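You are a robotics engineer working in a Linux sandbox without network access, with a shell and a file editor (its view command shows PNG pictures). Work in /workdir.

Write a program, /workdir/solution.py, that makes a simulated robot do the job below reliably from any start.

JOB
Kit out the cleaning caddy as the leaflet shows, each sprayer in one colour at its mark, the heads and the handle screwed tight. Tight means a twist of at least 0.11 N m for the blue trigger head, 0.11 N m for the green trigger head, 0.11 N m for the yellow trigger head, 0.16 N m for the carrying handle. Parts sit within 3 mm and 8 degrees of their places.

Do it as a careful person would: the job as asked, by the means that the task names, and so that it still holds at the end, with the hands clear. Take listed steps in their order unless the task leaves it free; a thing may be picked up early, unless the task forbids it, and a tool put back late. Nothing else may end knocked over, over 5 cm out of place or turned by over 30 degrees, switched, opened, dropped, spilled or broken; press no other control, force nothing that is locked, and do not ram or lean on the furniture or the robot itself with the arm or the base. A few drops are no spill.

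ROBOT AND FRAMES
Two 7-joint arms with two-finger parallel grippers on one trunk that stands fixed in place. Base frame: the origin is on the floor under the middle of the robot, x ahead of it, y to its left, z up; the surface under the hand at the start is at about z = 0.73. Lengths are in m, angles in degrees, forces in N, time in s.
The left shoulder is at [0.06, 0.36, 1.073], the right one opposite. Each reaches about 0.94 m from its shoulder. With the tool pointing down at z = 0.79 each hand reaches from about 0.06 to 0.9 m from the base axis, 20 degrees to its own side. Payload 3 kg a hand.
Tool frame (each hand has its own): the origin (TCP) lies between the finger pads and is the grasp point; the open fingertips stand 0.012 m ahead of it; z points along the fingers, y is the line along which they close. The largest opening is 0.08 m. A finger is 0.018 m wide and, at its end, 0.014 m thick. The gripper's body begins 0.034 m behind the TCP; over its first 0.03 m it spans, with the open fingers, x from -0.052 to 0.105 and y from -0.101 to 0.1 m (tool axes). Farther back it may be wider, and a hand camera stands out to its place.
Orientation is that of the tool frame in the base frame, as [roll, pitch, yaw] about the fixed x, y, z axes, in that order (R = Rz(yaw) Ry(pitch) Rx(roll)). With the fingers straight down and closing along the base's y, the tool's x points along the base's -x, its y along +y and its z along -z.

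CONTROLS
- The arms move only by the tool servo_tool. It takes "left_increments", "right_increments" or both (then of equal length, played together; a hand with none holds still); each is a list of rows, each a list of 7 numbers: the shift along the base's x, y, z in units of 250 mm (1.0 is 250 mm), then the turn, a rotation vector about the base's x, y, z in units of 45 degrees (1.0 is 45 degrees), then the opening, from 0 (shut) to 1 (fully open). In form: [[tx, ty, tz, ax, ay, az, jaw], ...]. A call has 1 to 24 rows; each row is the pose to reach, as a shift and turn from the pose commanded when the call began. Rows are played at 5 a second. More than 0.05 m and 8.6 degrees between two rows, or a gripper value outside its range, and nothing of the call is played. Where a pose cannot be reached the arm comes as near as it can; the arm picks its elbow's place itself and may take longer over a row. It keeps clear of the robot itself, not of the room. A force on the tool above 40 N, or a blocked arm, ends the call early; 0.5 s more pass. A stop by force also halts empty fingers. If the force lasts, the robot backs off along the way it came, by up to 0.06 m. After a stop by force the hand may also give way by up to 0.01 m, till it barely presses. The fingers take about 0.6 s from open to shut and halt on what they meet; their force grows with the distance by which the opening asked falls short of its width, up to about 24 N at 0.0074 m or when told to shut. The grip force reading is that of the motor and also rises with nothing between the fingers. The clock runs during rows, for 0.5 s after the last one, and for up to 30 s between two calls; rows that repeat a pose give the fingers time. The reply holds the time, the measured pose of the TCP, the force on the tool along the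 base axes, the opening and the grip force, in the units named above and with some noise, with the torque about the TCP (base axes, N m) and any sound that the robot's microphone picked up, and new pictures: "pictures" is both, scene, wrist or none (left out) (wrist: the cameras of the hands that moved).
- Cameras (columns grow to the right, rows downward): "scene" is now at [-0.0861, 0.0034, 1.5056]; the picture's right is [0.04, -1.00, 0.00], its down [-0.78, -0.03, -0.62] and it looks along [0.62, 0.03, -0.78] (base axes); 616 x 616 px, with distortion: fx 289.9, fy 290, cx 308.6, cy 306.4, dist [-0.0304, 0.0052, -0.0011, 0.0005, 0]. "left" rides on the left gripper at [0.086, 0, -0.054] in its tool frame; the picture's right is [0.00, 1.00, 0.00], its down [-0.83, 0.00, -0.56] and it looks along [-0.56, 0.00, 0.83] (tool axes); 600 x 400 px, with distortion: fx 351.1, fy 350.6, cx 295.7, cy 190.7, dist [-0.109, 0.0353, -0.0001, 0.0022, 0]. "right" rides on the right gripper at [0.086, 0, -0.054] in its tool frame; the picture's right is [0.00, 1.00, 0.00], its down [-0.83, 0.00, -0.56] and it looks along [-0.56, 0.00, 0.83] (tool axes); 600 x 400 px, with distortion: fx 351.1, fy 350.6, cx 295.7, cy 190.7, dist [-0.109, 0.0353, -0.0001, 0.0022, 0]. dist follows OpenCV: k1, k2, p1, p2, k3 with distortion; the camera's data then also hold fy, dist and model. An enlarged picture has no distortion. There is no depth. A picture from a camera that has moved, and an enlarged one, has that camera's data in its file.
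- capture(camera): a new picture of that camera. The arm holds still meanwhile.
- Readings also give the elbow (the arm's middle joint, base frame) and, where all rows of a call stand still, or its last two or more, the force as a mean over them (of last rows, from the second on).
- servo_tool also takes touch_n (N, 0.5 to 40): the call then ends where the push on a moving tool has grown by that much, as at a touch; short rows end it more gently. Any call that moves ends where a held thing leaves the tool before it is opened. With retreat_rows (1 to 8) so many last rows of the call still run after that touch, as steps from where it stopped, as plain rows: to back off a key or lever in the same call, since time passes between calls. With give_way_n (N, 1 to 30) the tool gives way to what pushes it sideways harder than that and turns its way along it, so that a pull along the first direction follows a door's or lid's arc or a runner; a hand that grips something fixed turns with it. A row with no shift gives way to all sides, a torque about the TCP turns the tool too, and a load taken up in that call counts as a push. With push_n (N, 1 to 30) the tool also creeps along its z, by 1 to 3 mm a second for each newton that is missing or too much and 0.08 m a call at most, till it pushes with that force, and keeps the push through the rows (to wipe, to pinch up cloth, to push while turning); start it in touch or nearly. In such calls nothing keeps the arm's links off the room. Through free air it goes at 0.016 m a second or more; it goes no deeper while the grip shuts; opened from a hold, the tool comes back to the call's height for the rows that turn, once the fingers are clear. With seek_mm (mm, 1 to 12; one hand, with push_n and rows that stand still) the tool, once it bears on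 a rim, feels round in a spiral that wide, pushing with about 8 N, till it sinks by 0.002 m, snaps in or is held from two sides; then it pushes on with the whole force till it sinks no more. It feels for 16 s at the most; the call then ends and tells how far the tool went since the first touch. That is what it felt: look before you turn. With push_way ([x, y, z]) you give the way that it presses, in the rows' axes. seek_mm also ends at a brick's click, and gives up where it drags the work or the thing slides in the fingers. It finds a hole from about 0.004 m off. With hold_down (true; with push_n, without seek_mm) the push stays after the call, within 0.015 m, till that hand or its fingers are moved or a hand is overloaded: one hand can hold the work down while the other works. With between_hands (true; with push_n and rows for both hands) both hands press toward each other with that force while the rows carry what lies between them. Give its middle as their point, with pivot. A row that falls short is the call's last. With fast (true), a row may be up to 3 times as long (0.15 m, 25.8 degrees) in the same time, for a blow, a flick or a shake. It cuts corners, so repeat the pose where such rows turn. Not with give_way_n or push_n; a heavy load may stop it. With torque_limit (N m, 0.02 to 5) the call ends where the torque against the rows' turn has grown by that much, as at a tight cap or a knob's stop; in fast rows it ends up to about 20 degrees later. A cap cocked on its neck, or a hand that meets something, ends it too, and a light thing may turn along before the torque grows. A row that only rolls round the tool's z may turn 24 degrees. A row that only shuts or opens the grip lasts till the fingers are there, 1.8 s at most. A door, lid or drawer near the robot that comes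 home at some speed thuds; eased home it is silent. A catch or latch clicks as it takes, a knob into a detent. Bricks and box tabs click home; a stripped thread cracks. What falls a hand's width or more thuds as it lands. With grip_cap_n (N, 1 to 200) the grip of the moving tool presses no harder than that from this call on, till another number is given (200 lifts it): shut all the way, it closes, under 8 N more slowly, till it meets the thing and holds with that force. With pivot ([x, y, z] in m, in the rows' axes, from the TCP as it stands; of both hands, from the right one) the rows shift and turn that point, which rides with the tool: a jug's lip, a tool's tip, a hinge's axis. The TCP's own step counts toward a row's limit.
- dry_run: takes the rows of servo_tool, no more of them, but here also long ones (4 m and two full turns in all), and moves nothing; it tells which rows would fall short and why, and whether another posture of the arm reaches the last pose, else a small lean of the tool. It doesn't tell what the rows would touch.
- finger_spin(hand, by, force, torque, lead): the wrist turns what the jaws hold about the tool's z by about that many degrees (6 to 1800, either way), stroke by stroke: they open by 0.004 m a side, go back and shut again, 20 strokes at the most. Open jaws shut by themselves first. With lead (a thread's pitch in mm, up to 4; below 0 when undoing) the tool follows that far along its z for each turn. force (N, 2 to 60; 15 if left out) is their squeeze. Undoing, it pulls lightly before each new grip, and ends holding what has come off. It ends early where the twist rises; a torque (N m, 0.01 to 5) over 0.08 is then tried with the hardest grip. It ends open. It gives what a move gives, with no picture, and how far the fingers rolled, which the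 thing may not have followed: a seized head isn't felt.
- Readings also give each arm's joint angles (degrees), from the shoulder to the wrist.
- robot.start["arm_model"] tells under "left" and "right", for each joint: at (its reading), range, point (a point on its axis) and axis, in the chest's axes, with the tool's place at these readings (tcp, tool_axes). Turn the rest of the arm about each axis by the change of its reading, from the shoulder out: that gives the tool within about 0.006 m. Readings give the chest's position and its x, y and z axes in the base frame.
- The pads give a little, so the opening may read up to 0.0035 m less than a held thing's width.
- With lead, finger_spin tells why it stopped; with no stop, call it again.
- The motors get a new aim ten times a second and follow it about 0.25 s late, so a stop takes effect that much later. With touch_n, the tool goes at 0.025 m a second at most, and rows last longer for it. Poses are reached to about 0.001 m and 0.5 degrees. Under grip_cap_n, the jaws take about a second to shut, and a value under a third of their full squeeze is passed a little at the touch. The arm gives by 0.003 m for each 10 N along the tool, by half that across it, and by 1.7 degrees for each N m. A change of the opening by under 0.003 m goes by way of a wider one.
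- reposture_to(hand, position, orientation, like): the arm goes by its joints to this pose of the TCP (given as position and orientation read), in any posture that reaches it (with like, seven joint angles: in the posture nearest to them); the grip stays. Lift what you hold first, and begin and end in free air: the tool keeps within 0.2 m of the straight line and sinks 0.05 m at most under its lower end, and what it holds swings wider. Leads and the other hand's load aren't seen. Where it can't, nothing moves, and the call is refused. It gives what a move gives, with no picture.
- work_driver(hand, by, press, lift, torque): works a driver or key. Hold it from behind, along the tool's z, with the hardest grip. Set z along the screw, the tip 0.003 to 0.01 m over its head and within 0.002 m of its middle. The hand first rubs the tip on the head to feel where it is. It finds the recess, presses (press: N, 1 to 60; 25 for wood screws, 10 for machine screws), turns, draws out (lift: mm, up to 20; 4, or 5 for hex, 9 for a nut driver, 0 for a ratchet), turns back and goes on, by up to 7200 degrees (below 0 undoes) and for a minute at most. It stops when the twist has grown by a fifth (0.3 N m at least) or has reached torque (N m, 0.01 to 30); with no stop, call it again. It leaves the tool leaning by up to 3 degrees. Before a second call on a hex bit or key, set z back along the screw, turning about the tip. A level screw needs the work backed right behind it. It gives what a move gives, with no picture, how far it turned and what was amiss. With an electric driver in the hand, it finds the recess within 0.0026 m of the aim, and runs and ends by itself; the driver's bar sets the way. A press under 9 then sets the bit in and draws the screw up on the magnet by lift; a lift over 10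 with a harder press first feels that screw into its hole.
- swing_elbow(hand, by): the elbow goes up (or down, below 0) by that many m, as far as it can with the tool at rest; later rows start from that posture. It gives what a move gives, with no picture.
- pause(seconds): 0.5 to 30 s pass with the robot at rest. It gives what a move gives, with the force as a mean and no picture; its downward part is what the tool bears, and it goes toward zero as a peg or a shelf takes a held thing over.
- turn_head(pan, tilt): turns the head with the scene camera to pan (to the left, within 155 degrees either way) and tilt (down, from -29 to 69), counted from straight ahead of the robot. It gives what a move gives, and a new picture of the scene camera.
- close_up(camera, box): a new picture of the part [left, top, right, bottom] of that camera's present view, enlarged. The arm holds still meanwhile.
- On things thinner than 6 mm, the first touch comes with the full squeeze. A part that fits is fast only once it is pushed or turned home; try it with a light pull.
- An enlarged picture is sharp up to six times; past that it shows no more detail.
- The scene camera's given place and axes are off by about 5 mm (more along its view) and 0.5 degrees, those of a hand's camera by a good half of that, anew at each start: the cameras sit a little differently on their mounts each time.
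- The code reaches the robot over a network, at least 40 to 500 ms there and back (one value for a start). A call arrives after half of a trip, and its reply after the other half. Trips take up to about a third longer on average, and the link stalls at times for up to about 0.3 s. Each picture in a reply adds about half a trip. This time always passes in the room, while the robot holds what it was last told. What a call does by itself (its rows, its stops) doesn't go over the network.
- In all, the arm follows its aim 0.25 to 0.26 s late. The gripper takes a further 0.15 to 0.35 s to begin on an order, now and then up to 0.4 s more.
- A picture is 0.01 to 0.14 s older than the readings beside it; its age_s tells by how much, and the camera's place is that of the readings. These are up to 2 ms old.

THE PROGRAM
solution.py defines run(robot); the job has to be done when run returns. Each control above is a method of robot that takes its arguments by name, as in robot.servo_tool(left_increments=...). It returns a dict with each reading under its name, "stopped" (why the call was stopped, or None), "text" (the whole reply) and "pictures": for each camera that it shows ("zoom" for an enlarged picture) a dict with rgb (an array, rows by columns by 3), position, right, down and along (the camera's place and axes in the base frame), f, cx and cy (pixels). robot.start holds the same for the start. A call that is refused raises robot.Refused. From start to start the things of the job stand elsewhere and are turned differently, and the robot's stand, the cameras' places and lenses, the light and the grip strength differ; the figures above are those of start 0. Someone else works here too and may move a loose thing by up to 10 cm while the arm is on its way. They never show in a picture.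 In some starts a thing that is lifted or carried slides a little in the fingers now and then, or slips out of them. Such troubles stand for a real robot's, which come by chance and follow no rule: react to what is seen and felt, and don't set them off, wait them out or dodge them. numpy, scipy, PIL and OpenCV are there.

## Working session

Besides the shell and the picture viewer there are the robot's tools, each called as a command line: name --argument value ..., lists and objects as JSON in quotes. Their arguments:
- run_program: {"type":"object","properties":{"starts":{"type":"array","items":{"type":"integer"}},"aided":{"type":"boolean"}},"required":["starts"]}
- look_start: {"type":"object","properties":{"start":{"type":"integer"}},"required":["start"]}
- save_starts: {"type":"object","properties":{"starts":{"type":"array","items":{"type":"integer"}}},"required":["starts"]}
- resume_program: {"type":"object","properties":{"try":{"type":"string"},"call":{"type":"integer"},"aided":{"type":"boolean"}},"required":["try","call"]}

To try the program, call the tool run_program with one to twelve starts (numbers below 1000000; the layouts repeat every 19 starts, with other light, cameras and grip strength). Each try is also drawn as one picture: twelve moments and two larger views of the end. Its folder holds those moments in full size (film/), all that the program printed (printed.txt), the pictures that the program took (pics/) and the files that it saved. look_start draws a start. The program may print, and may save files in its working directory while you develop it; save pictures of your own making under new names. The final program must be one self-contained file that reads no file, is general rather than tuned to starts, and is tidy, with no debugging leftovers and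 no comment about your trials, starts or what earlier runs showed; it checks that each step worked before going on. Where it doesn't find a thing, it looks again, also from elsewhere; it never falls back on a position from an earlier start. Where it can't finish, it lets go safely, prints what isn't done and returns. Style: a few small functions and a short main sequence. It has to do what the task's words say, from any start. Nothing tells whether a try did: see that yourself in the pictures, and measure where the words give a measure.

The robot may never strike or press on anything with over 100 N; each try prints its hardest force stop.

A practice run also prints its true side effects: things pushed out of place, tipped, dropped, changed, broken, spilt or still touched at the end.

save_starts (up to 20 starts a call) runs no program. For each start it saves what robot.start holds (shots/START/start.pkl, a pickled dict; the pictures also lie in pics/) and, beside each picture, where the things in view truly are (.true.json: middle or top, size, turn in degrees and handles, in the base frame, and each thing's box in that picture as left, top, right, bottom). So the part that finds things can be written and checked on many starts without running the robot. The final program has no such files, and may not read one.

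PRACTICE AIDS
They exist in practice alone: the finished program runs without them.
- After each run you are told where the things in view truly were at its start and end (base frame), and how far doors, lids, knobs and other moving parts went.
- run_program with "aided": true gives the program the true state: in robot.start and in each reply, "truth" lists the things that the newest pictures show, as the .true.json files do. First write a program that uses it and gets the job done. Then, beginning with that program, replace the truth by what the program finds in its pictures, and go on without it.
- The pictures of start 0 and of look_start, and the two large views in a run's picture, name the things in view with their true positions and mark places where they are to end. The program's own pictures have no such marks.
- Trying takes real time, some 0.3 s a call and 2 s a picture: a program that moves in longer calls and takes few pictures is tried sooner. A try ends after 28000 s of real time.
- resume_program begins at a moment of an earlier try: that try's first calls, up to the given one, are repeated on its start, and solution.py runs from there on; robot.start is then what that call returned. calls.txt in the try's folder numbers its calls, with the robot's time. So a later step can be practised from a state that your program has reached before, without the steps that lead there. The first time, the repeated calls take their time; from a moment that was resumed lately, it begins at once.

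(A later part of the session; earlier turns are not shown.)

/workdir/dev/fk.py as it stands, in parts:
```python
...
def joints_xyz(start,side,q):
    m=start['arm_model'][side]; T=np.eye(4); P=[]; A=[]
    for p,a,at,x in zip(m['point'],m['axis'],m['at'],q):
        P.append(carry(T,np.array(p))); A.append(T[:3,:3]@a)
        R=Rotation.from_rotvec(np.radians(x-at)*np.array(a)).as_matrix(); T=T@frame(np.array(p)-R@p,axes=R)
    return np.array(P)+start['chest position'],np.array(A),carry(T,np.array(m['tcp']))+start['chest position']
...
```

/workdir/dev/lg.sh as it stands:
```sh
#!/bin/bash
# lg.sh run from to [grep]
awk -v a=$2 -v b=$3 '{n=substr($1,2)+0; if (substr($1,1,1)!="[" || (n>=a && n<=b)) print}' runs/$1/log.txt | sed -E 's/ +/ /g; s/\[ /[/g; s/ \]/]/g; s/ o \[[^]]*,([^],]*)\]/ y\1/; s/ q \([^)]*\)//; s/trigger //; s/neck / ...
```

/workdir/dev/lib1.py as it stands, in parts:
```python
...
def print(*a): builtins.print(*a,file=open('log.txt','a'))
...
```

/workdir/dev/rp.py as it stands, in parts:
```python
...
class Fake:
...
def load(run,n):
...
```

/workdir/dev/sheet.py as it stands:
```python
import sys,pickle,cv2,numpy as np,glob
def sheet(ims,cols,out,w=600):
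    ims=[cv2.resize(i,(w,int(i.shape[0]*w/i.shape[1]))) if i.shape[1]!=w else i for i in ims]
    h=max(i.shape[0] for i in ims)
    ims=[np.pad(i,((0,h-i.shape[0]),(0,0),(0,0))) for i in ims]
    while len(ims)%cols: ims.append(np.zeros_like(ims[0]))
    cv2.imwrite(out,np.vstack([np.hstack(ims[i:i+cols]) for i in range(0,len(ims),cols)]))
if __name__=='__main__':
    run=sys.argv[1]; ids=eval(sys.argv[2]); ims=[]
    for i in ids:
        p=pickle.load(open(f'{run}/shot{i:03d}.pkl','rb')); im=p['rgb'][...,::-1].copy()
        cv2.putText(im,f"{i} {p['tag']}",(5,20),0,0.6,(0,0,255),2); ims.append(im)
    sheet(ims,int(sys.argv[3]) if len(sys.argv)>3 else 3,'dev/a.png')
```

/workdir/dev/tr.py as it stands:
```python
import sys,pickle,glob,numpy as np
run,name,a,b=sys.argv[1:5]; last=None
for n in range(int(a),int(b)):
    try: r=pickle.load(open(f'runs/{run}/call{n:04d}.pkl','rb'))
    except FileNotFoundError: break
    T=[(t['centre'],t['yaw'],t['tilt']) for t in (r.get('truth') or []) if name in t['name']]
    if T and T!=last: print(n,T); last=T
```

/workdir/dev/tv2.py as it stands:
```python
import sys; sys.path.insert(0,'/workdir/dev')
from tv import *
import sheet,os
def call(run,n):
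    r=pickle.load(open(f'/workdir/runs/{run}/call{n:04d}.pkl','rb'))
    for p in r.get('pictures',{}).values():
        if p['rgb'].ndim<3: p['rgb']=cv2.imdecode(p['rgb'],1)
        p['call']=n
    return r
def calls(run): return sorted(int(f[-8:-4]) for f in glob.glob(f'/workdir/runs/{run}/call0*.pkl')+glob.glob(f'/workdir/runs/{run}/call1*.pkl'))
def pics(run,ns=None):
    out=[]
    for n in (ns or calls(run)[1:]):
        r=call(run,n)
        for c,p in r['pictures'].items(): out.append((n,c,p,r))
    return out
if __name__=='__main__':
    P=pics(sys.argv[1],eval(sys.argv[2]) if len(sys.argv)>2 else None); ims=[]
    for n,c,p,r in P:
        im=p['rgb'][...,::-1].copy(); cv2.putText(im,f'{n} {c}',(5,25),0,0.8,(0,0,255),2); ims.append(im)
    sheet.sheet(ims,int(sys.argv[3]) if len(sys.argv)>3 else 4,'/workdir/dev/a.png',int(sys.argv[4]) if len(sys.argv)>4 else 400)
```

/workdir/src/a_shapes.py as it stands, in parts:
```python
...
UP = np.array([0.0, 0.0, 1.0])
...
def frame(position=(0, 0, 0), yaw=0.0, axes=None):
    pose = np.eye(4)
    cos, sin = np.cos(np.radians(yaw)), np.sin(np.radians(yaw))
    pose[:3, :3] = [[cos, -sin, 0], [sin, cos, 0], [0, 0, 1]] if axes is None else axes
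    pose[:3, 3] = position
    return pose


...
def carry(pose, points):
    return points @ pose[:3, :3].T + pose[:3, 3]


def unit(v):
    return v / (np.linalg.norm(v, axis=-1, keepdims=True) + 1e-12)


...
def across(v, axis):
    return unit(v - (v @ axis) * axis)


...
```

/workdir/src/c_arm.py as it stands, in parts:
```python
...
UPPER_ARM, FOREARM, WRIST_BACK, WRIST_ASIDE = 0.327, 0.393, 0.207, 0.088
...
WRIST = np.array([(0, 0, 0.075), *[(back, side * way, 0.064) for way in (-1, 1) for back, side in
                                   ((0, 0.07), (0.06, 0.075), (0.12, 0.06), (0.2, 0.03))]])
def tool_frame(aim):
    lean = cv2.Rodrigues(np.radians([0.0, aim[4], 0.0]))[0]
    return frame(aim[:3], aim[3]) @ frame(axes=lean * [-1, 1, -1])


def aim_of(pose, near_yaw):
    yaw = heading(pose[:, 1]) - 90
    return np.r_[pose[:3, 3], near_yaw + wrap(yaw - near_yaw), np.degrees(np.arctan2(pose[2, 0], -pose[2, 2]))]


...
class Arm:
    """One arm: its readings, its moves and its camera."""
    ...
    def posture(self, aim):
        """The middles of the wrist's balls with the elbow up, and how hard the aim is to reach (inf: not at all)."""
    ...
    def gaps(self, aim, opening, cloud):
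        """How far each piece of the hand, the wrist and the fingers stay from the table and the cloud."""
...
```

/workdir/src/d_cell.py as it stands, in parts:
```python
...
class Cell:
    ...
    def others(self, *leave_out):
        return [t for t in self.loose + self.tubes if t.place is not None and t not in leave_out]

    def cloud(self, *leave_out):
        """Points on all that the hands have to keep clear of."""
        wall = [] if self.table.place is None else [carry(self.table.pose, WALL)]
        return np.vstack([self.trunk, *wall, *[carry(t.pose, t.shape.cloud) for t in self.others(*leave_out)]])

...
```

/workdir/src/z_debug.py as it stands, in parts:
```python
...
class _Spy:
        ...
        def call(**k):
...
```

```bash
cd /workdir; grep -E "^\[(331|332|340|341|349|350|359|360|369|370|379|380|389|390) [0-9]+\] L" runs/034_start536/log.txt | cut -c1-230 | sed 's/Tz.*q (/q (/'; python - <<'EOF'
import pickle
r=pickle.load(open('runs/034_start536/call0332.pkl','rb')); print(r['stopped']); print(r['left_elbow'], r['left_position'], r['left_orientation'])
EOF
grep -l "forearm\|leant" runs/03*/log.txt; cat dev/fk.py | head -40
```

```text
[331 1179] L 23  p [0.4555,-0.1868,0.8059] o [-179.8,34.0,154.4] F [0.0,0.0,0.2] q (58 40 -7 107 -76 10 100)  
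[332 1182] L 12 {'touch_n': 6} p [0.4729,-0.1986,0.7906] o [-179.3,34.7,153.1] F [-0.2,0.4,0.5] q (57 44 -8 101 -76 8 100) 10 (left hand): the arm was blocked (forearm on something outside (the left forearm leant o
[340 1221] L 24  p [0.455,-0.1868,0.8043] o [180.0,-34.0,-25.6] F [-0.2,0.4,-0.6] q (33 42 21 106 -92 24 -76)  (hardest press of base, trunk or arm so far: 43 N)
[341 1224] L 12 {'touch_n': 6} p [0.4703,-0.2016,0.7862] o [179.6,-34.8,-25.6] F [-0.7,-0.3,-0.1] q (33 47 20 100 -93 24 -76) 10 (left hand): the arm was blocked (forearm on something outside (the left forearm lean
[349 1262] L 23  p [0.4557,-0.1881,0.8043] o [180.0,34.0,154.5] F [0.5,0.5,0.1] q (46 40 5 106 -83 16 103)  (hardest press of base, trunk or arm so far: 43 N)
[350 1265] L 12 {'touch_n': 6} p [0.4729,-0.201,0.7887] o [-179.6,34.7,153.2] F [-0.1,1.1,-0.6] q (46 45 4 100 -84 15 102) 10 (left hand): the arm was blocked (forearm on something outside (the left forearm leant o
[359 1307] L 23  p [0.4563,-0.1899,0.8079] o [180.0,34.2,153.9] F [-0.7,-0.3,-0.2] q (43 40 9 105 -86 18 102)  (hardest press of base, trunk or arm so far: 43 N)
[360 1310] L 12 {'touch_n': 6} p [0.4722,-0.2028,0.7899] o [-179.6,35.0,152.5] F [-0.5,0.7,0.3] q (43 45 8 100 -87 16 102) 10 (left hand): the arm was blocked (forearm on something outside (the left forearm leant o
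[369 1349] L 23  p [0.4619,-0.1864,0.8087] o [-179.8,33.8,154.2] F [0.8,-0.7,-0.3] q (36 41 16 105 -88 21 102)  (hardest press of base, trunk or arm so far: 44 N)
[370 1352] L 12 {'touch_n': 6} p [0.4741,-0.2003,0.7907] o [-179.5,34.7,152.9] F [-0.4,0.5,-0.3] q (36 46 16 100 -91 21 102) 10 (left hand): the arm was blocked (forearm on something outside (the left forearm leant 
[379 1394] L 23  p [0.4563,-0.1924,0.8059] o [179.5,33.7,154.1] F [-0.1,0.2,0.5] q (27 44 28 105 -93 29 101)  (hardest press of base, trunk or arm so far: 44 N)
[380 1397] L 12 {'touch_n': 6} p [0.4725,-0.2061,0.7841] o [-179.4,34.7,155.1] F [-0.3,0.6,-0.6] q (29 49 26 99 -95 28 103) 11 (left hand): the arm was blocked (forearm on something outside (the left forearm leant o
[389 1439] L 23  p [0.4528,-0.1859,0.8073] o [179.8,33.7,154.6] F [0.4,0.1,0.0] q (-86 -49 146 112 41 0 9)  (hardest press of base, trunk or arm so far: 44 N)
[390 1443] L 12 {'touch_n': 6} p [0.4784,-0.2003,0.7669] o [-179.7,33.9,152.9] F [0.5,0.4,0.3] q (-94 -56 152 104 40 -2 6)  (hardest press of base, trunk or arm so far: 44 N)
stopped in row 10 (left hand): the arm was blocked (forearm on something outside); the commanded pose is now the measured one
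[0.2221, 0.1274, 1.2412] [0.4729, -0.1986, 0.7906] [-179.3, 34.7, 153.1]
runs/031_start418/log.txt
runs/034_start536/log.txt
import sys; sys.path.insert(0,'/workdir/dev')
from tv2 import *
exec(src('a_shapes','b_vision','c_arm','d_cell','e_work')); g=globals()
def joints_xyz(start,side,q):
    m=start['arm_model'][side]; T=np.eye(4); P=[]; A=[]
    for p,a,at,x in zip(m['point'],m['axis'],m['at'],q):
        P.append(carry(T,np.array(p))); A.append(T[:3,:3]@a)
        R=Rotation.from_rotvec(np.radians(x-at)*np.array(a)).as_matrix(); T=T@frame(np.array(p)-R@p,axes=R)
    return np.array(P)+start['chest position'],np.array(A),carry(T,np.array(m['tcp']))+start['chest position']
class Fake:
    def __init__(s,st): s.start=st
if __name__=='__main__':
    np.set_printoptions(precision=3)
    run='018_start1'; st=call(run,0); r=call(run,224); P,A,t=joints_xyz(st,'left',r['left_joint angles']); print(P,t,r['left_elbow'])
    arm=Arm(Fake(st),'left'); arm.reply=r; print(arm.posture(aim_of(arm.pose,-180)),arm.debug)
    print(r['stopped'])
```

```bash
cd /workdir; cat > dev/t_drift.py <<'EOF'
import re,glob,sys,numpy as np
out=[]
for run in sorted(sum([glob.glob('/workdir/runs/'+a+'*') for a in sys.argv[1:]],[])):
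    ps=[];prev=False
    for l in open(run+'/log.txt'):
        m=re.match(r'\[(\d+) \d+\] ([LR]) (\d+) (.*?) p \[([^]]*)\].* F \[([^]]*)\]',l)
        if m:
            if prev and 'push_n' not in m[4] and int(m[3])>=15: ps.append([float(x) for x in m[5].split(',')][:2])
            prev='push_n' in m[4]
        m=re.match(r'\[(\d+) \d+\] tightened (.*?) \d',l)
        if m and len(ps)>2:
            d=(np.array(ps)-ps[0])*1000; out.append((run[-12:],m[1],m[2],np.linalg.norm(d[-1]),d[-1])); ps=[]
        m=re.match(r'\[(\d+) \d+\] settled (.*?(head|handle)) [\d.]+ \[.*\] ([-\d.]+) ([-\d.]+)',l)
        if m and out and len(out[-1])==5 and out[-1][0]==run[-12:]: out[-1]+=(float(m[5]),)
for k in ('head','handle'):
    a=np.array([(o[3],(o[5]+90)%180-90) for o in out if k in o[2] and len(o)==6]); print(k,len(a),'drift',np.percentile(a[:,0],(50,75,90,97,100)).round(1),'yaw',np.percentile(a[:,1],(0,3,10,50,90,97,100)).round(1))
for o in out:
    if len(o)==6 and abs((o[5]+90)%180-90)>3: print(o)
EOF
python dev/t_drift.py 030 031 032 034
```

```text
head 110 drift [1.1 1.7 2.2 2.7 3.3] yaw [-2.6 -2.  -1.5 -0.6  1.   1.6  5. ]
handle 37 drift [1.8 2.5 3.4 5.1 7.5] yaw [-1.4 -0.2  0.1  1.   2.3  2.8  2.9]
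('034_start538', '254', 'yellow trigger head', np.float64(1.5811388300842437), array([ 1.5, -0.5]), 5.04)
```

```bash
cd /workdir; cat > dev/t_fore.py <<'EOF'
from rp import *
import fk
run='034_start536'; st=call(run,0); cell=load(run,329); arm=cell.arms[0]
np.set_printoptions(precision=3)
part=cell.by['pumice']
for n in (332,341,350,360,370,380,390):
    r=call(run,n); P,A,t=fk.joints_xyz(st,'left',r['left_joint angles']); arm.reply=r
    aim=aim_of(arm.pose,0); balls,c=arm.posture(aim)
    print(n,'wrist',P[5],'elbow',P[3],'model wrist',balls[0],'model far',(balls[4]+balls[8])/2, 'gaps',arm.gaps(aim,.075,cell.cloud(part))*1000)
    ax=A[4]; w=P[5]; ax=ax*np.sign(ax@(P[3]-w)); side=A[5]
    for th in cell.others(part):
        c=carry(th.pose,th.shape.cloud)-w; s=c@ax; rad=np.linalg.norm(c-np.outer(s,ax),axis=1); rad[(s<0)|(s>.4)]=9; k=rad.argmin()
        if rad[k]<.13: print('    ',th.name,'along %.3f rad %.3f side %.3f'%(s[k],rad[k],c[k]@side), 'ballgap',(cdist(balls,c+w).min(1)-WRIST[:,2]).min().round(3))
EOF
cd dev; python t_fore.py; cd ..; grep "forearm" runs/031_start418/log.txt | cut -c1-260
```

```text
332 wrist [ 0.42  -0.072  0.968] elbow [0.222 0.131 1.24 ] model wrist [ 0.304 -0.112  0.911] model far [ 0.264 -0.035  1.091] gaps [35.    35.    35.    35.     7.831 35.   ]
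341 wrist [ 0.417 -0.079  0.967] elbow [0.28  0.178 1.23 ] model wrist [ 0.298 -0.12   0.906] model far [ 0.26  -0.041  1.086] gaps [35.    35.    35.    35.    66.632 35.   ]
350 wrist [ 0.422 -0.076  0.969] elbow [0.249 0.151 1.238] model wrist [ 0.303 -0.115  0.909] model far [ 0.263 -0.038  1.089] gaps [35.    35.    35.    35.    61.314 35.   ]
360 wrist [ 0.422 -0.078  0.969] elbow [0.256 0.157 1.237] model wrist [ 0.303 -0.114  0.909] model far [ 0.263 -0.037  1.089] gaps [35.   35.   35.   35.    8.67 35.  ]
370 wrist [ 0.424 -0.075  0.971] elbow [0.274 0.175 1.235] model wrist [ 0.305 -0.114  0.911] model far [ 0.265 -0.036  1.091] gaps [35.    35.    35.    35.    59.514 35.   ]
380 wrist [ 0.418 -0.084  0.965] elbow [0.294 0.187 1.221] model wrist [ 0.404 -0.077  0.955] model far [0.339 0.007 1.124] gaps [35.    35.    35.    35.    17.255 35.   ]
390 wrist [ 0.317 -0.105  0.89 ] elbow [0.123 0.061 1.189] model wrist [ 0.311 -0.113  0.89 ] model far [ 0.272 -0.039  1.071] gaps [33.778 35.    23.754 35.    -4.401 35.   ]
[202 833] R 12 {'touch_n': 6} p [0.7595,-0.4288,0.7761] o [178.3,23.8,100.3] F [-0.7,-0.5,-0.4] Tz 0.04 w 40.0 q (31 59 -39 93 17 33 74) 9 (right hand): the arm was blocked (forearm on something outside (the right forearm leant on something, up to 45 N hardest
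[203 839] R 24  p [0.7906,-0.4648,0.8897] o [-179.6,8.7,-109.6] F [-0.3,0.8,0.3] Tz -0.02 w 80.0 q (-17 44 9 80 2 53 -81)  (the right forearm leant on something, up to 9 N hardest press of base, trunk or arm so far: 45 N)
```

View /workdir/runs/034_start536/film.png

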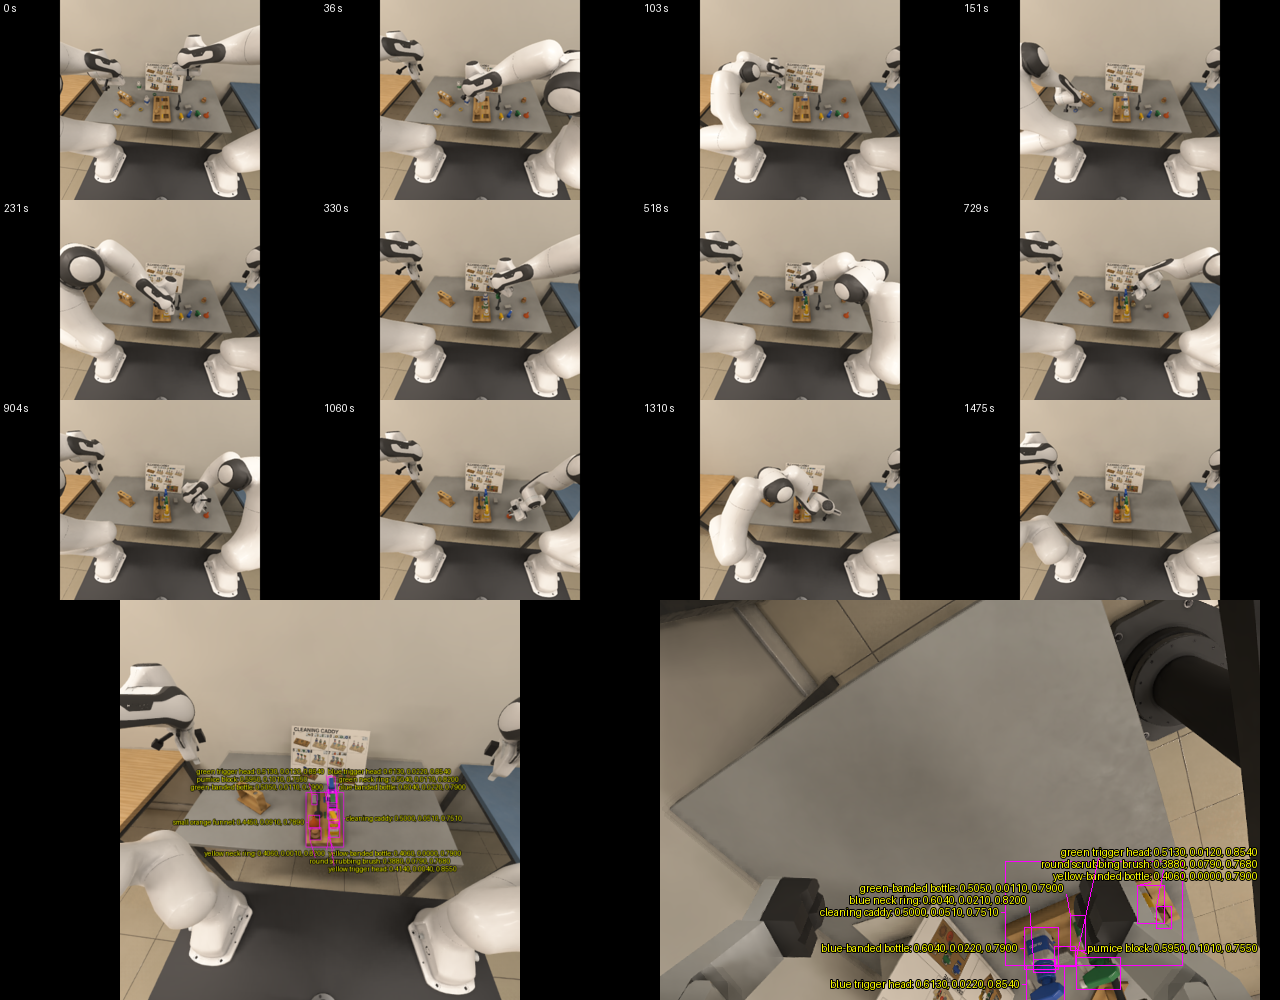

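```bash
cd /workdir; cat > dev/t_wr.py <<'EOF'
from rp import *
import fk,re
rows=[]
for run in sorted(sum([glob.glob('/workdir/runs/'+a+'*') for a in ('030','031','032','034')],[])):
    run=run.split('/')[-1]; st=call(run,0); arms={'L':Arm(Fake(st),'left'),'R':Arm(Fake(st),'right')}
    for l in open(f'/workdir/runs/{run}/log.txt'):
        m=re.match(r'\[(\d+) \d+\] ([LR]) (\d+) (.*?) p \[([^]]*)\] o \[([^]]*)\].* q \(([^)]*)\)',l)
        if m and 'touch' in m[4]:
            a=arms[m[2]]; q=[float(x) for x in m[7].split()]
            pose=frame([float(x) for x in m[5].split(',')],axes=Rotation.from_euler('xyz',[float(x) for x in m[6].split(',')],degrees=True).as_matrix())
            aim=aim_of(pose,0); P,A,t=fk.joints_xyz(st,a.side,q); balls,c=a.posture(aim); span,bend,roll=a.debug
            f=unit(P[3]-P[5]); real=P[5]+WRIST[:,:2]@[f,A[5]]
            rows.append((run,int(m[1]),m[2],aim,q,bend,span,np.linalg.norm(P[5]-balls[0]),cdist(real,balls).min(1),real,P[3],a.shoulder))
pickle.dump(rows,open('/tmp/wr.pkl','wb'))
b=np.array([r[5] for r in rows]); e=np.array([r[7] for r in rows]); E=np.array([r[8][:3].max() for r in rows]); lean=np.array([r[3][4] for r in rows])
for lo,hi in ((-40,-10),(-10,0),(0,10),(10,20),(20,30),(30,40),(40,60),(60,90),(90,180)):
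    k=(b>=lo)&(b<hi)
    if k.any(): print(lo,hi,k.sum(),'wrist err',(np.percentile(e[k],(50,90,100))*1000).round(),'leaning',(k&(abs(lean)>20)).sum(),(np.percentile(e[k&(abs(lean)>20)],(50,90,100))*1000).round() if (k&(abs(lean)>20)).any() else '')
for r in rows:
    if r[0]=='031_start418' and r[1]==202: print(r)
EOF
cd dev; python t_wr.py; cd ..; W=150 bash dev/lg.sh 031_start418 195 203 "plan|ident"
```

```text
-40 -10 5 wrist err [101. 145. 148.] leaning 4 [107. 146. 148.]
-10 0 22 wrist err [ 42.  98. 114.] leaning 0 
0 10 102 wrist err [ 33.  67. 109.] leaning 1 [12. 12. 12.]
10 20 162 wrist err [ 21.  49. 154.] leaning 14 [ 34. 149. 154.]
20 30 353 wrist err [ 13.  32. 158.] leaning 60 [ 22.  39. 158.]
30 40 596 wrist err [ 15.  32. 114.] leaning 72 [ 14.  38. 114.]
40 60 721 wrist err [ 14.  30. 125.] leaning 175 [ 13.  29. 125.]
60 90 161 wrist err [16. 30. 64.] leaning 133 [15. 30. 64.]
90 180 7 wrist err [18. 33. 49.] leaning 7 [18. 33. 49.]
('031_start418', 202, 'R', array([  0.76,  -0.43,   0.78, -79.01, -23.81]), [31.0, 59.0, -39.0, 93.0, 17.0, 33.0, 74.0], np.float64(40.225171321385986), np.float64(0.6107711177136066), np.float64(0.035856109845399005), array([0.03, 0.04, 0.07, 0.05, 0.05, 0.04, 0.06, 0.06, 0.09]), array([[ 0.65, -0.35,  0.95],
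       [ 0.64, -0.41,  0.98],
       [ 0.6 , -0.4 ,  1.02],
       [ 0.55, -0.37,  1.05],
       [ 0.49, -0.33,  1.08],
       [ 0.66, -0.29,  0.93],
       [ 0.61, -0.27,  0.96],
       [ 0.57, -0.26,  1.  ],
       [ 0.5 , -0.27,  1.06]]), array([ 0.35, -0.25,  1.18]), array([ 0.06, -0.36,  1.07]))
[200 822] identified green tube 0.82 [773.91 -525.54 733.43] 83.91 None
[200 822] plan green tube right 11.63 0.02 [0.76 -0.44 0.75 -78.6 -24.] [0.62 -0.01 0.84 170.98 59.91] 83.91 0.00 green bottle
```

```bash
cd /workdir; cat > dev/t_wr2.py <<'EOF'
from rp import *
rows=pickle.load(open('/tmp/wr.pkl','rb'))
def feats(aim,sh):
    axes=tool_frame(aim)[:3,:3]; flange=aim[:3]-WRIST_BACK*axes[:,2]; home=across(sh-flange,axes[:,2]); wrist=flange+WRIST_ASIDE*home
    span,out=np.linalg.norm(wrist-sh),unit(wrist-sh)
    dip=np.arccos(np.clip((FOREARM**2+span**2-UPPER_ARM**2)/(2*FOREARM*span),-1,1))+0.21
    f=np.cos(dip)*out-np.sin(dip)*across(UP,out)
    return -f@home, abs(f@np.cross(home,axes[:,2]))
F=np.array([feats(r[3],r[11]) for r in rows]); e=np.array([r[7] for r in rows]); lean=np.array([abs(r[3][4]) for r in rows])
low=np.array([r[9][:,2].min() for r in rows])
for r,f in zip(rows,F):
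    if r[7]>0.06 and abs(r[3][4])>10: print(r[0][-8:],r[1],r[2],r[3].round(2),[int(x) for x in r[4]],'bend %.0f err %.0f'%(r[5],r[7]*1000),f.round(2))
for lo,hi in ((-1,0),(0,.1),(.1,.2),(.2,.3),(.3,.4),(.4,.6),(.6,1)):
    k=(F[:,0]>=lo)&(F[:,0]<hi)&(lean>10)
    if k.any(): print(lo,hi,k.sum(),(np.percentile(e[k],(50,90,100))*1000).round())
EOF
cd dev; python t_wr2.py
```

```text
start402 141 R [  0.46  -0.24   0.78  39.72 -12.1 ] [63, 26, -35, 145, 90, 16, -94] bend -8 err 114 [-0.12  0.09]
start403 138 R [  0.44  -0.2    0.78 148.29  43.8 ] [34, 19, -3, 148, -103, 38, -17] bend -43 err 167 [-0.    0.71]
start403 210 L [  0.53  -0.2    0.77  13.1  -33.9 ] [-86, -70, 132, 87, 21, 29, 68] bend 39 err 62 [0.51 0.36]
start404 247 L [  0.44  -0.24   0.77 -20.26 -33.9 ] [-77, -65, 137, 99, 49, 10, 19] bend 19 err 108 [0.13 0.35]
start408 299 L [   0.4    -0.1     0.78 -149.12   54.9 ] [125, 74, -60, 113, 12, 39, -78] bend 63 err 64 [0.63 0.62]
start412 194 L [   0.36    0.24    0.78 -106.24  -46.4 ] [106, -45, -120, 160, 3, 19, -123] bend 48 err 61 [0.35 0.63]
start412 298 R [  0.41  -0.16   0.82  44.8  -12.3 ] [88, 17, -45, 153, 79, 12, -77] bend -4 err 102 [-0.06  0.06]
start412 299 R [  0.41  -0.16   0.79  44.82 -11.6 ] [84, 23, -41, 149, 89, 14, -84] bend -7 err 110 [-0.12  0.06]
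start413 115 R [  0.33  -0.49   0.77 -59.08  12.  ] [71, -32, -118, 160, -60, 29, 70] bend 16 err 80 [0.25 0.1 ]
start416 236 R [  0.71  -0.42   0.78  61.88 -43.9 ] [-62, 64, 52, 109, -5, 22, -88] bend 44 err 61 [0.45 0.54]
start416 263 R [  0.76  -0.36   0.79  35.04 -53.1 ] [-52, 71, 44, 103, -59, -10, -16] bend 30 err 153 [0.05 0.62]
start416 272 R [  0.75  -0.36   0.78  38.73 -44.  ] [-56, 74, 52, 102, -68, 6, -13] bend 25 err 133 [0.08 0.51]
start416 291 R [   0.51   -0.14    0.8  -161.14  -35.2 ] [-34, 77, 73, 102, -55, 96, -136] bend 72 err 60 [0.95 0.05]
start418 190 R [  0.58   0.02   0.79   1.44 -33.9 ] [69, 45, -36, 117, -39, -2, 85] bend 20 err 116 [-0.02  0.37]
start501 208 R [  0.5   -0.04   0.79 136.1  -12.6 ] [155, -51, -124, 121, -47, 40, -75] bend 32 err 66 [0.49 0.17]
start502 62 L [  0.45   0.44   0.74   0.1  -12.1 ] [-44, 35, 41, 148, 66, -22, -78] bend -16 err 101 [-0.26  0.06]
start507 259 R [   0.41    0.05    0.78 -179.     34.  ] [34, 30, 16, 128, -96, 31, -44] bend 27 err 158 [-0.01  0.49]
start529 280 R [  0.76  -0.48   0.79  32.72 -52.3 ] [-66, 77, 54, 104, -36, 1, -49] bend 34 err 114 [0.2 0.6]
start529 290 R [  0.75  -0.48   0.78  22.47 -43.9 ] [-51, 60, 44, 108, 13, -7, -71] bend 27 err 97 [-0.01  0.47]
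start529 293 R [  0.56  -0.14   0.83  69.51 -43.5 ] [-46, 50, 61, 139, 17, -6, -89] bend 30 err 70 [0.03 0.61]
start529 294 R [  0.57  -0.14   0.81  69.6  -43.7 ] [-45, 52, 60, 139, 16, -7, -90] bend 31 err 72 [0.02 0.61]
start533 305 R [  0.36  -0.32   0.78  93.86 -44.  ] [71, -68, -122, 159, -61, 35, -79] bend 45 err 125 [0.33 0.6 ]
start533 309 R [  0.48  -0.02   0.83 114.37 -44.3 ] [138, -68, -114, 127, -34, 29, -73] bend 48 err 90 [0.45 0.59]
start533 310 R [  0.48  -0.01   0.81 114.1  -44.6 ] [139, -69, -115, 127, -35, 28, -74] bend 48 err 86 [0.44 0.6 ]
start534 168 R [  0.64  -0.48   0.75  24.22 -23.9 ] [-39, 43, 26, 126, 11, -3, -58] bend -12 err 73 [-0.03  0.27]
start534 313 R [  0.39  -0.15   0.78 -21.54 -12.  ] [35, 16, -8, 152, -62, 7, 109] bend 6 err 109 [-0.    0.18]
start536 332 L [  0.47  -0.2    0.79 -27.3  -34.7 ] [57, 44, -8, 101, -76, 8, 100] bend -15 err 142 [-0.03  0.3 ]
start536 341 L [  0.47  -0.2    0.79 154.17  34.8 ] [33, 47, 20, 100, -93, 24, -76] bend 16 err 154 [-0.02  0.31]
start536 350 L [  0.47  -0.2    0.79 -27.03 -34.7 ] [46, 45, 4, 100, -84, 15, 102] bend 15 err 149 [-0.03  0.3 ]
start536 360 L [  0.47  -0.2    0.79 -27.73 -35.  ] [43, 45, 8, 100, -87, 16, 102] bend -15 err 148 [-0.04  0.3 ]
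start536 370 L [  0.47  -0.2    0.79 -27.38 -34.7 ] [36, 46, 16, 100, -91, 21, 102] bend 15 err 148 [-0.03  0.29]
start537 338 L [   0.48    0.06    0.83 -121.46  -44.4 ] [-44, 63, 65, 128, -23, 36, -89] bend 54 err 72 [0.55 0.57]
start537 339 L [   0.48    0.06    0.81 -121.37  -44.  ] [-43, 63, 63, 128, -23, 35, -89] bend 52 err 75 [0.54 0.57]
-1 0 21 [109. 154. 167.]
0 0.1 51 [ 14.  54. 153.]
0.1 0.2 57 [ 20.  46. 114.]
0.2 0.3 74 [18. 37. 80.]
0.3 0.4 55 [ 15.  38. 125.]
0.4 0.6 144 [13. 36. 90.]
0.6 1 305 [16. 30. 64.]
```

```bash
cd /workdir; grep -E "^\[(6[5-9]|7[0-7]|312|313) [0-9]+\] L" runs/034_start537/log.txt | cut -c1-290 | sed -E 's/F \[.*q \(/q (/; s/\{.touch_n.: 6\}/t/'; W=130 bash dev/lg.sh 034_start537 309 311 "fit pum|\] L"; W=130 bash dev/lg.sh 034_start537 316 318 "fit pum|\] L"
```

```text
[65 239] L 13  p [0.669,0.2599,0.9105] o [179.9,15.2,-136.3] q (29 21 -18 119 -10 32 64)  
[66 242] L 13  p [0.7472,0.29,0.9024] o [180.0,0.0,-101.2] q (21 37 -18 92 13 52 76)  
[67 250] L 8  p [0.7706,0.4071,0.7929] o [179.9,-23.9,-97.5] q (-2 55 -8 75 34 61 54)  
[68 254] L 24  p [0.7646,0.4084,1.1533] o [-180.0,-23.2,-111.9] q (-9 54 -4 22 25 114 63)  
[69 255] L 24  p [0.7637,0.4081,1.1534] o [-180.0,-23.2,-112.9] q (-9 52 -4 25 24 114 62)  
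[70 257] L 24  p [0.7626,0.4083,1.1518] o [179.7,-22.8,-113.8] q (-9 52 -4 26 23 113 61)  
[71 261] L 16  p [0.7186,0.3819,0.9027] o [-179.7,-0.2,138.5] q (-7 30 6 101 -4 48 -40)  
[72 263] L 7  p [0.6684,0.3447,0.886] o [-180.0,15.1,178.8] q (2 21 0 125 0 18 0)  
[73 265] L 7  p [0.6699,0.2596,0.9114] o [180.0,15.1,-136.2] q (30 21 -19 118 -9 32 64)  
[74 269] L 13  p [0.7487,0.2904,0.9072] o [179.8,-0.2,-101.3] q (20 36 -17 91 13 53 76)  
[75 281] L 24  p [0.7743,0.2997,1.1836] o [-180.0,-3.9,-170.0] q (6 51 -8 22 7 110 13)  
[76 284] L 19  p [0.7745,0.3011,1.1841] o [180.0,-3.9,-168.8] q (6 49 -8 24 7 109 14)  
[77 290] L 14  p [0.8205,0.3384,0.7902] o [179.7,24.0,122.8] q (-15 56 18 81 11 32 -72)  
[313 1053] L 24  p [0.3797,-0.2408,1.0801] o [-179.9,-33.9,163.2] q (45 61 34 25 -3 120 51)  
[310 1043] L 24 p [0.4083,-0.2401,0.8047] y-175.0 F [-0.1,-1.0,-0.7] w 75.0 
[310 1043] fit pumice q0.88 d [0.5 0.4 0.] ERR [-0.3 -0. 0.1] yaw -0.3
[311 1047] L 12 t6 p [0.3807,-0.2416,0.7692] y-174.5 F [0.2,0.6,-0.6] w 75.0 
[311 1047] fit pumice q0.37 d [1.8 0.1 0.] ERR [1.5 0.1 0.1] yaw -0.2
[311 1047] fit pumice q0.38 d [1.7 -0.1 0.] ERR [1.7 0.1 0.1] yaw -0.4
[311 1047] fit pumice q0.55 d [-0.1 -0.2 0.] ERR [7.9 0.7 0.1] yaw -0.3
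[311 1047] fit pumice q0.65 d [-0.1 0.2 0.] ERR [7.8 0.8 0.1] yaw -0.2
[311 1047] fit pumice q0.65 d [0.6 -0.3 0.] ERR [7.8 0.8 0.1] yaw -0.2
[311 1047] fit pumice q0.33 d [2.9 1.1 0.] ERR [-1.6 2.7 0.1] yaw 20.1
[311 1047] fit pumice q0.60 d [1.7 1. 0.] ERR [1.4 0.2 0.1] yaw -0.1
[311 1047] fit pumice q0.65 d [0.1 -1.7 0.] ERR [7.8 0.8 0.1] yaw -0.2
[311 1047] fit pumice q0.56 d [0.1 -0.1 0.] ERR [7.9 0.7 0.1] yaw -0.3
[316 1061] L 22 p [0.4132,-0.2364,0.8788] y12.4 F [-0.5,0.1,0.0] w 75.0 
[317 1063] L 5 p [0.4137,-0.238,0.8061] y5.7 F [-0.2,1.0,-0.5] w 75.0 
[317 1063] fit pumice q0.54 d [-8.1 -0.8 0.] ERR [-0.2 -0.1 0.1] yaw 0.5
[317 1063] fit pumice q0.53 d [-0.5 -0.7 0.] ERR [-2.5 -0.7 0.1] yaw -0.3
[317 1063] fit pumice q0.52 d [-0.1 -0.7 0.] ERR [-2.5 -0.7 0.1] yaw -0.4
[317 1063] fit pumice q0.33 d [18.4 4.8 0.] ERR [-117.2 -28.4 0.1] yaw 79.4
[317 1063] fit pumice q0.20 d [-7.1 2.5 0.] ERR [-161.5 -37.5 0.1] yaw -61.9
[317 1063] fit pumice q0.22 d [7.9 3.6 0.] ERR [-130.1 -2.1 0.1] yaw -54.5
[317 1063] fit pumice q0.21 d [9.3 5.2 0.] ERR [-129.1 -5.7 0.1] yaw -46.6
[317 1063] fit pumice q0.19 d [9.7 0.4 0.] ERR [-128.3 -29.1 0.1] yaw -47.4
[317 1063] fit pumice q0.20 d [2.9 3.8 0.] ERR [-114.3 -24.5 0.1] yaw 73.5
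[318 1067] L 13 t6 p [0.3821,-0.2422,0.7684] y6.2 F [0.3,0.0,0.1] w 75.0 
[318 1067] fit pumice q0.83 d [0.8 0.7 0.] ERR [0.6 0.5 0.1] yaw -6.8
```

```bash
cd /workdir; python dev/tr.py 034_start530 "blue trigger" 160 262; python dev/tr.py 034_start530 "yellow trigger" 160 262;  W=170 bash dev/lg.sh 034_start530 171 236 "\] R .* t4" ; python dev/tv2.py 034_start530 "[168,169,170,171,233,234,235,236]" 4 400
```

```text
160 [([0.412, -0.373, 0.756], -14.0, 0)]
163 [([0.412, -0.373, 0.757], -14.0, 0)]
164 [([0.43, -0.246, 0.757], -60.0, 90)]
165 [([0.429, -0.247, 0.754], -61.0, 82)]
174 [([0.462, -0.24, 0.745], -82.0, 101)]
184 [([0.434, -0.252, 0.745], -79.0, 101)]
220 [([0.426, -0.252, 0.745], -82.0, 101)]
230 [([0.415, -0.252, 0.745], -93.0, 101)]
160 [([0.423, -0.297, 0.756], -158.0, 0)]
184 [([0.422, -0.298, 0.757], -158.0, 0)]
185 [([0.422, -0.298, 0.756], -158.0, 0)]
220 [([0.421, -0.298, 0.756], -159.0, 0)]
230 [([0.421, -0.3, 0.756], -158.0, 0)]
[173 583] R 9 t4 p [0.386,-0.2721,0.7719] y119.9 F [0.0,-0.2,0.6] w 0.0 
[174 586] R 8 t4 p [0.4229,-0.256,0.773] y119.9 F [-0.7,0.2,0.2] w 0.0 
[183 631] R 9 t4 p [0.5123,-0.2278,0.7504] y-79.9 F [0.7,0.5,-0.6] w 0.1 
[184 633] R 8 t4 p [0.4745,-0.2434,0.7492] y-79.9 F [0.4,0.2,-0.1] w 0.1 
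[219 809] R 9 t4 p [0.4859,-0.2609,0.7655] y-100.1 F [0.2,-1.0,0.2] w 0.1 
[220 812] R 14 t4 p [0.4434,-0.2621,0.7672] y-100.1 F [-0.4,0.7,0.2] w 0.1 11 (right hand): the force on the tool changed by as much as was 
[229 850] R 9 t4 p [0.4772,-0.2612,0.7658] y-79.9 F [1.0,-0.1,0.4] w 0.0 
[230 853] R 14 t4 p [0.4304,-0.2609,0.7669] y-79.9 F [-0.9,0.4,2.3] w 0.0 11 (right hand): the force on the tool changed by as much as was 
```

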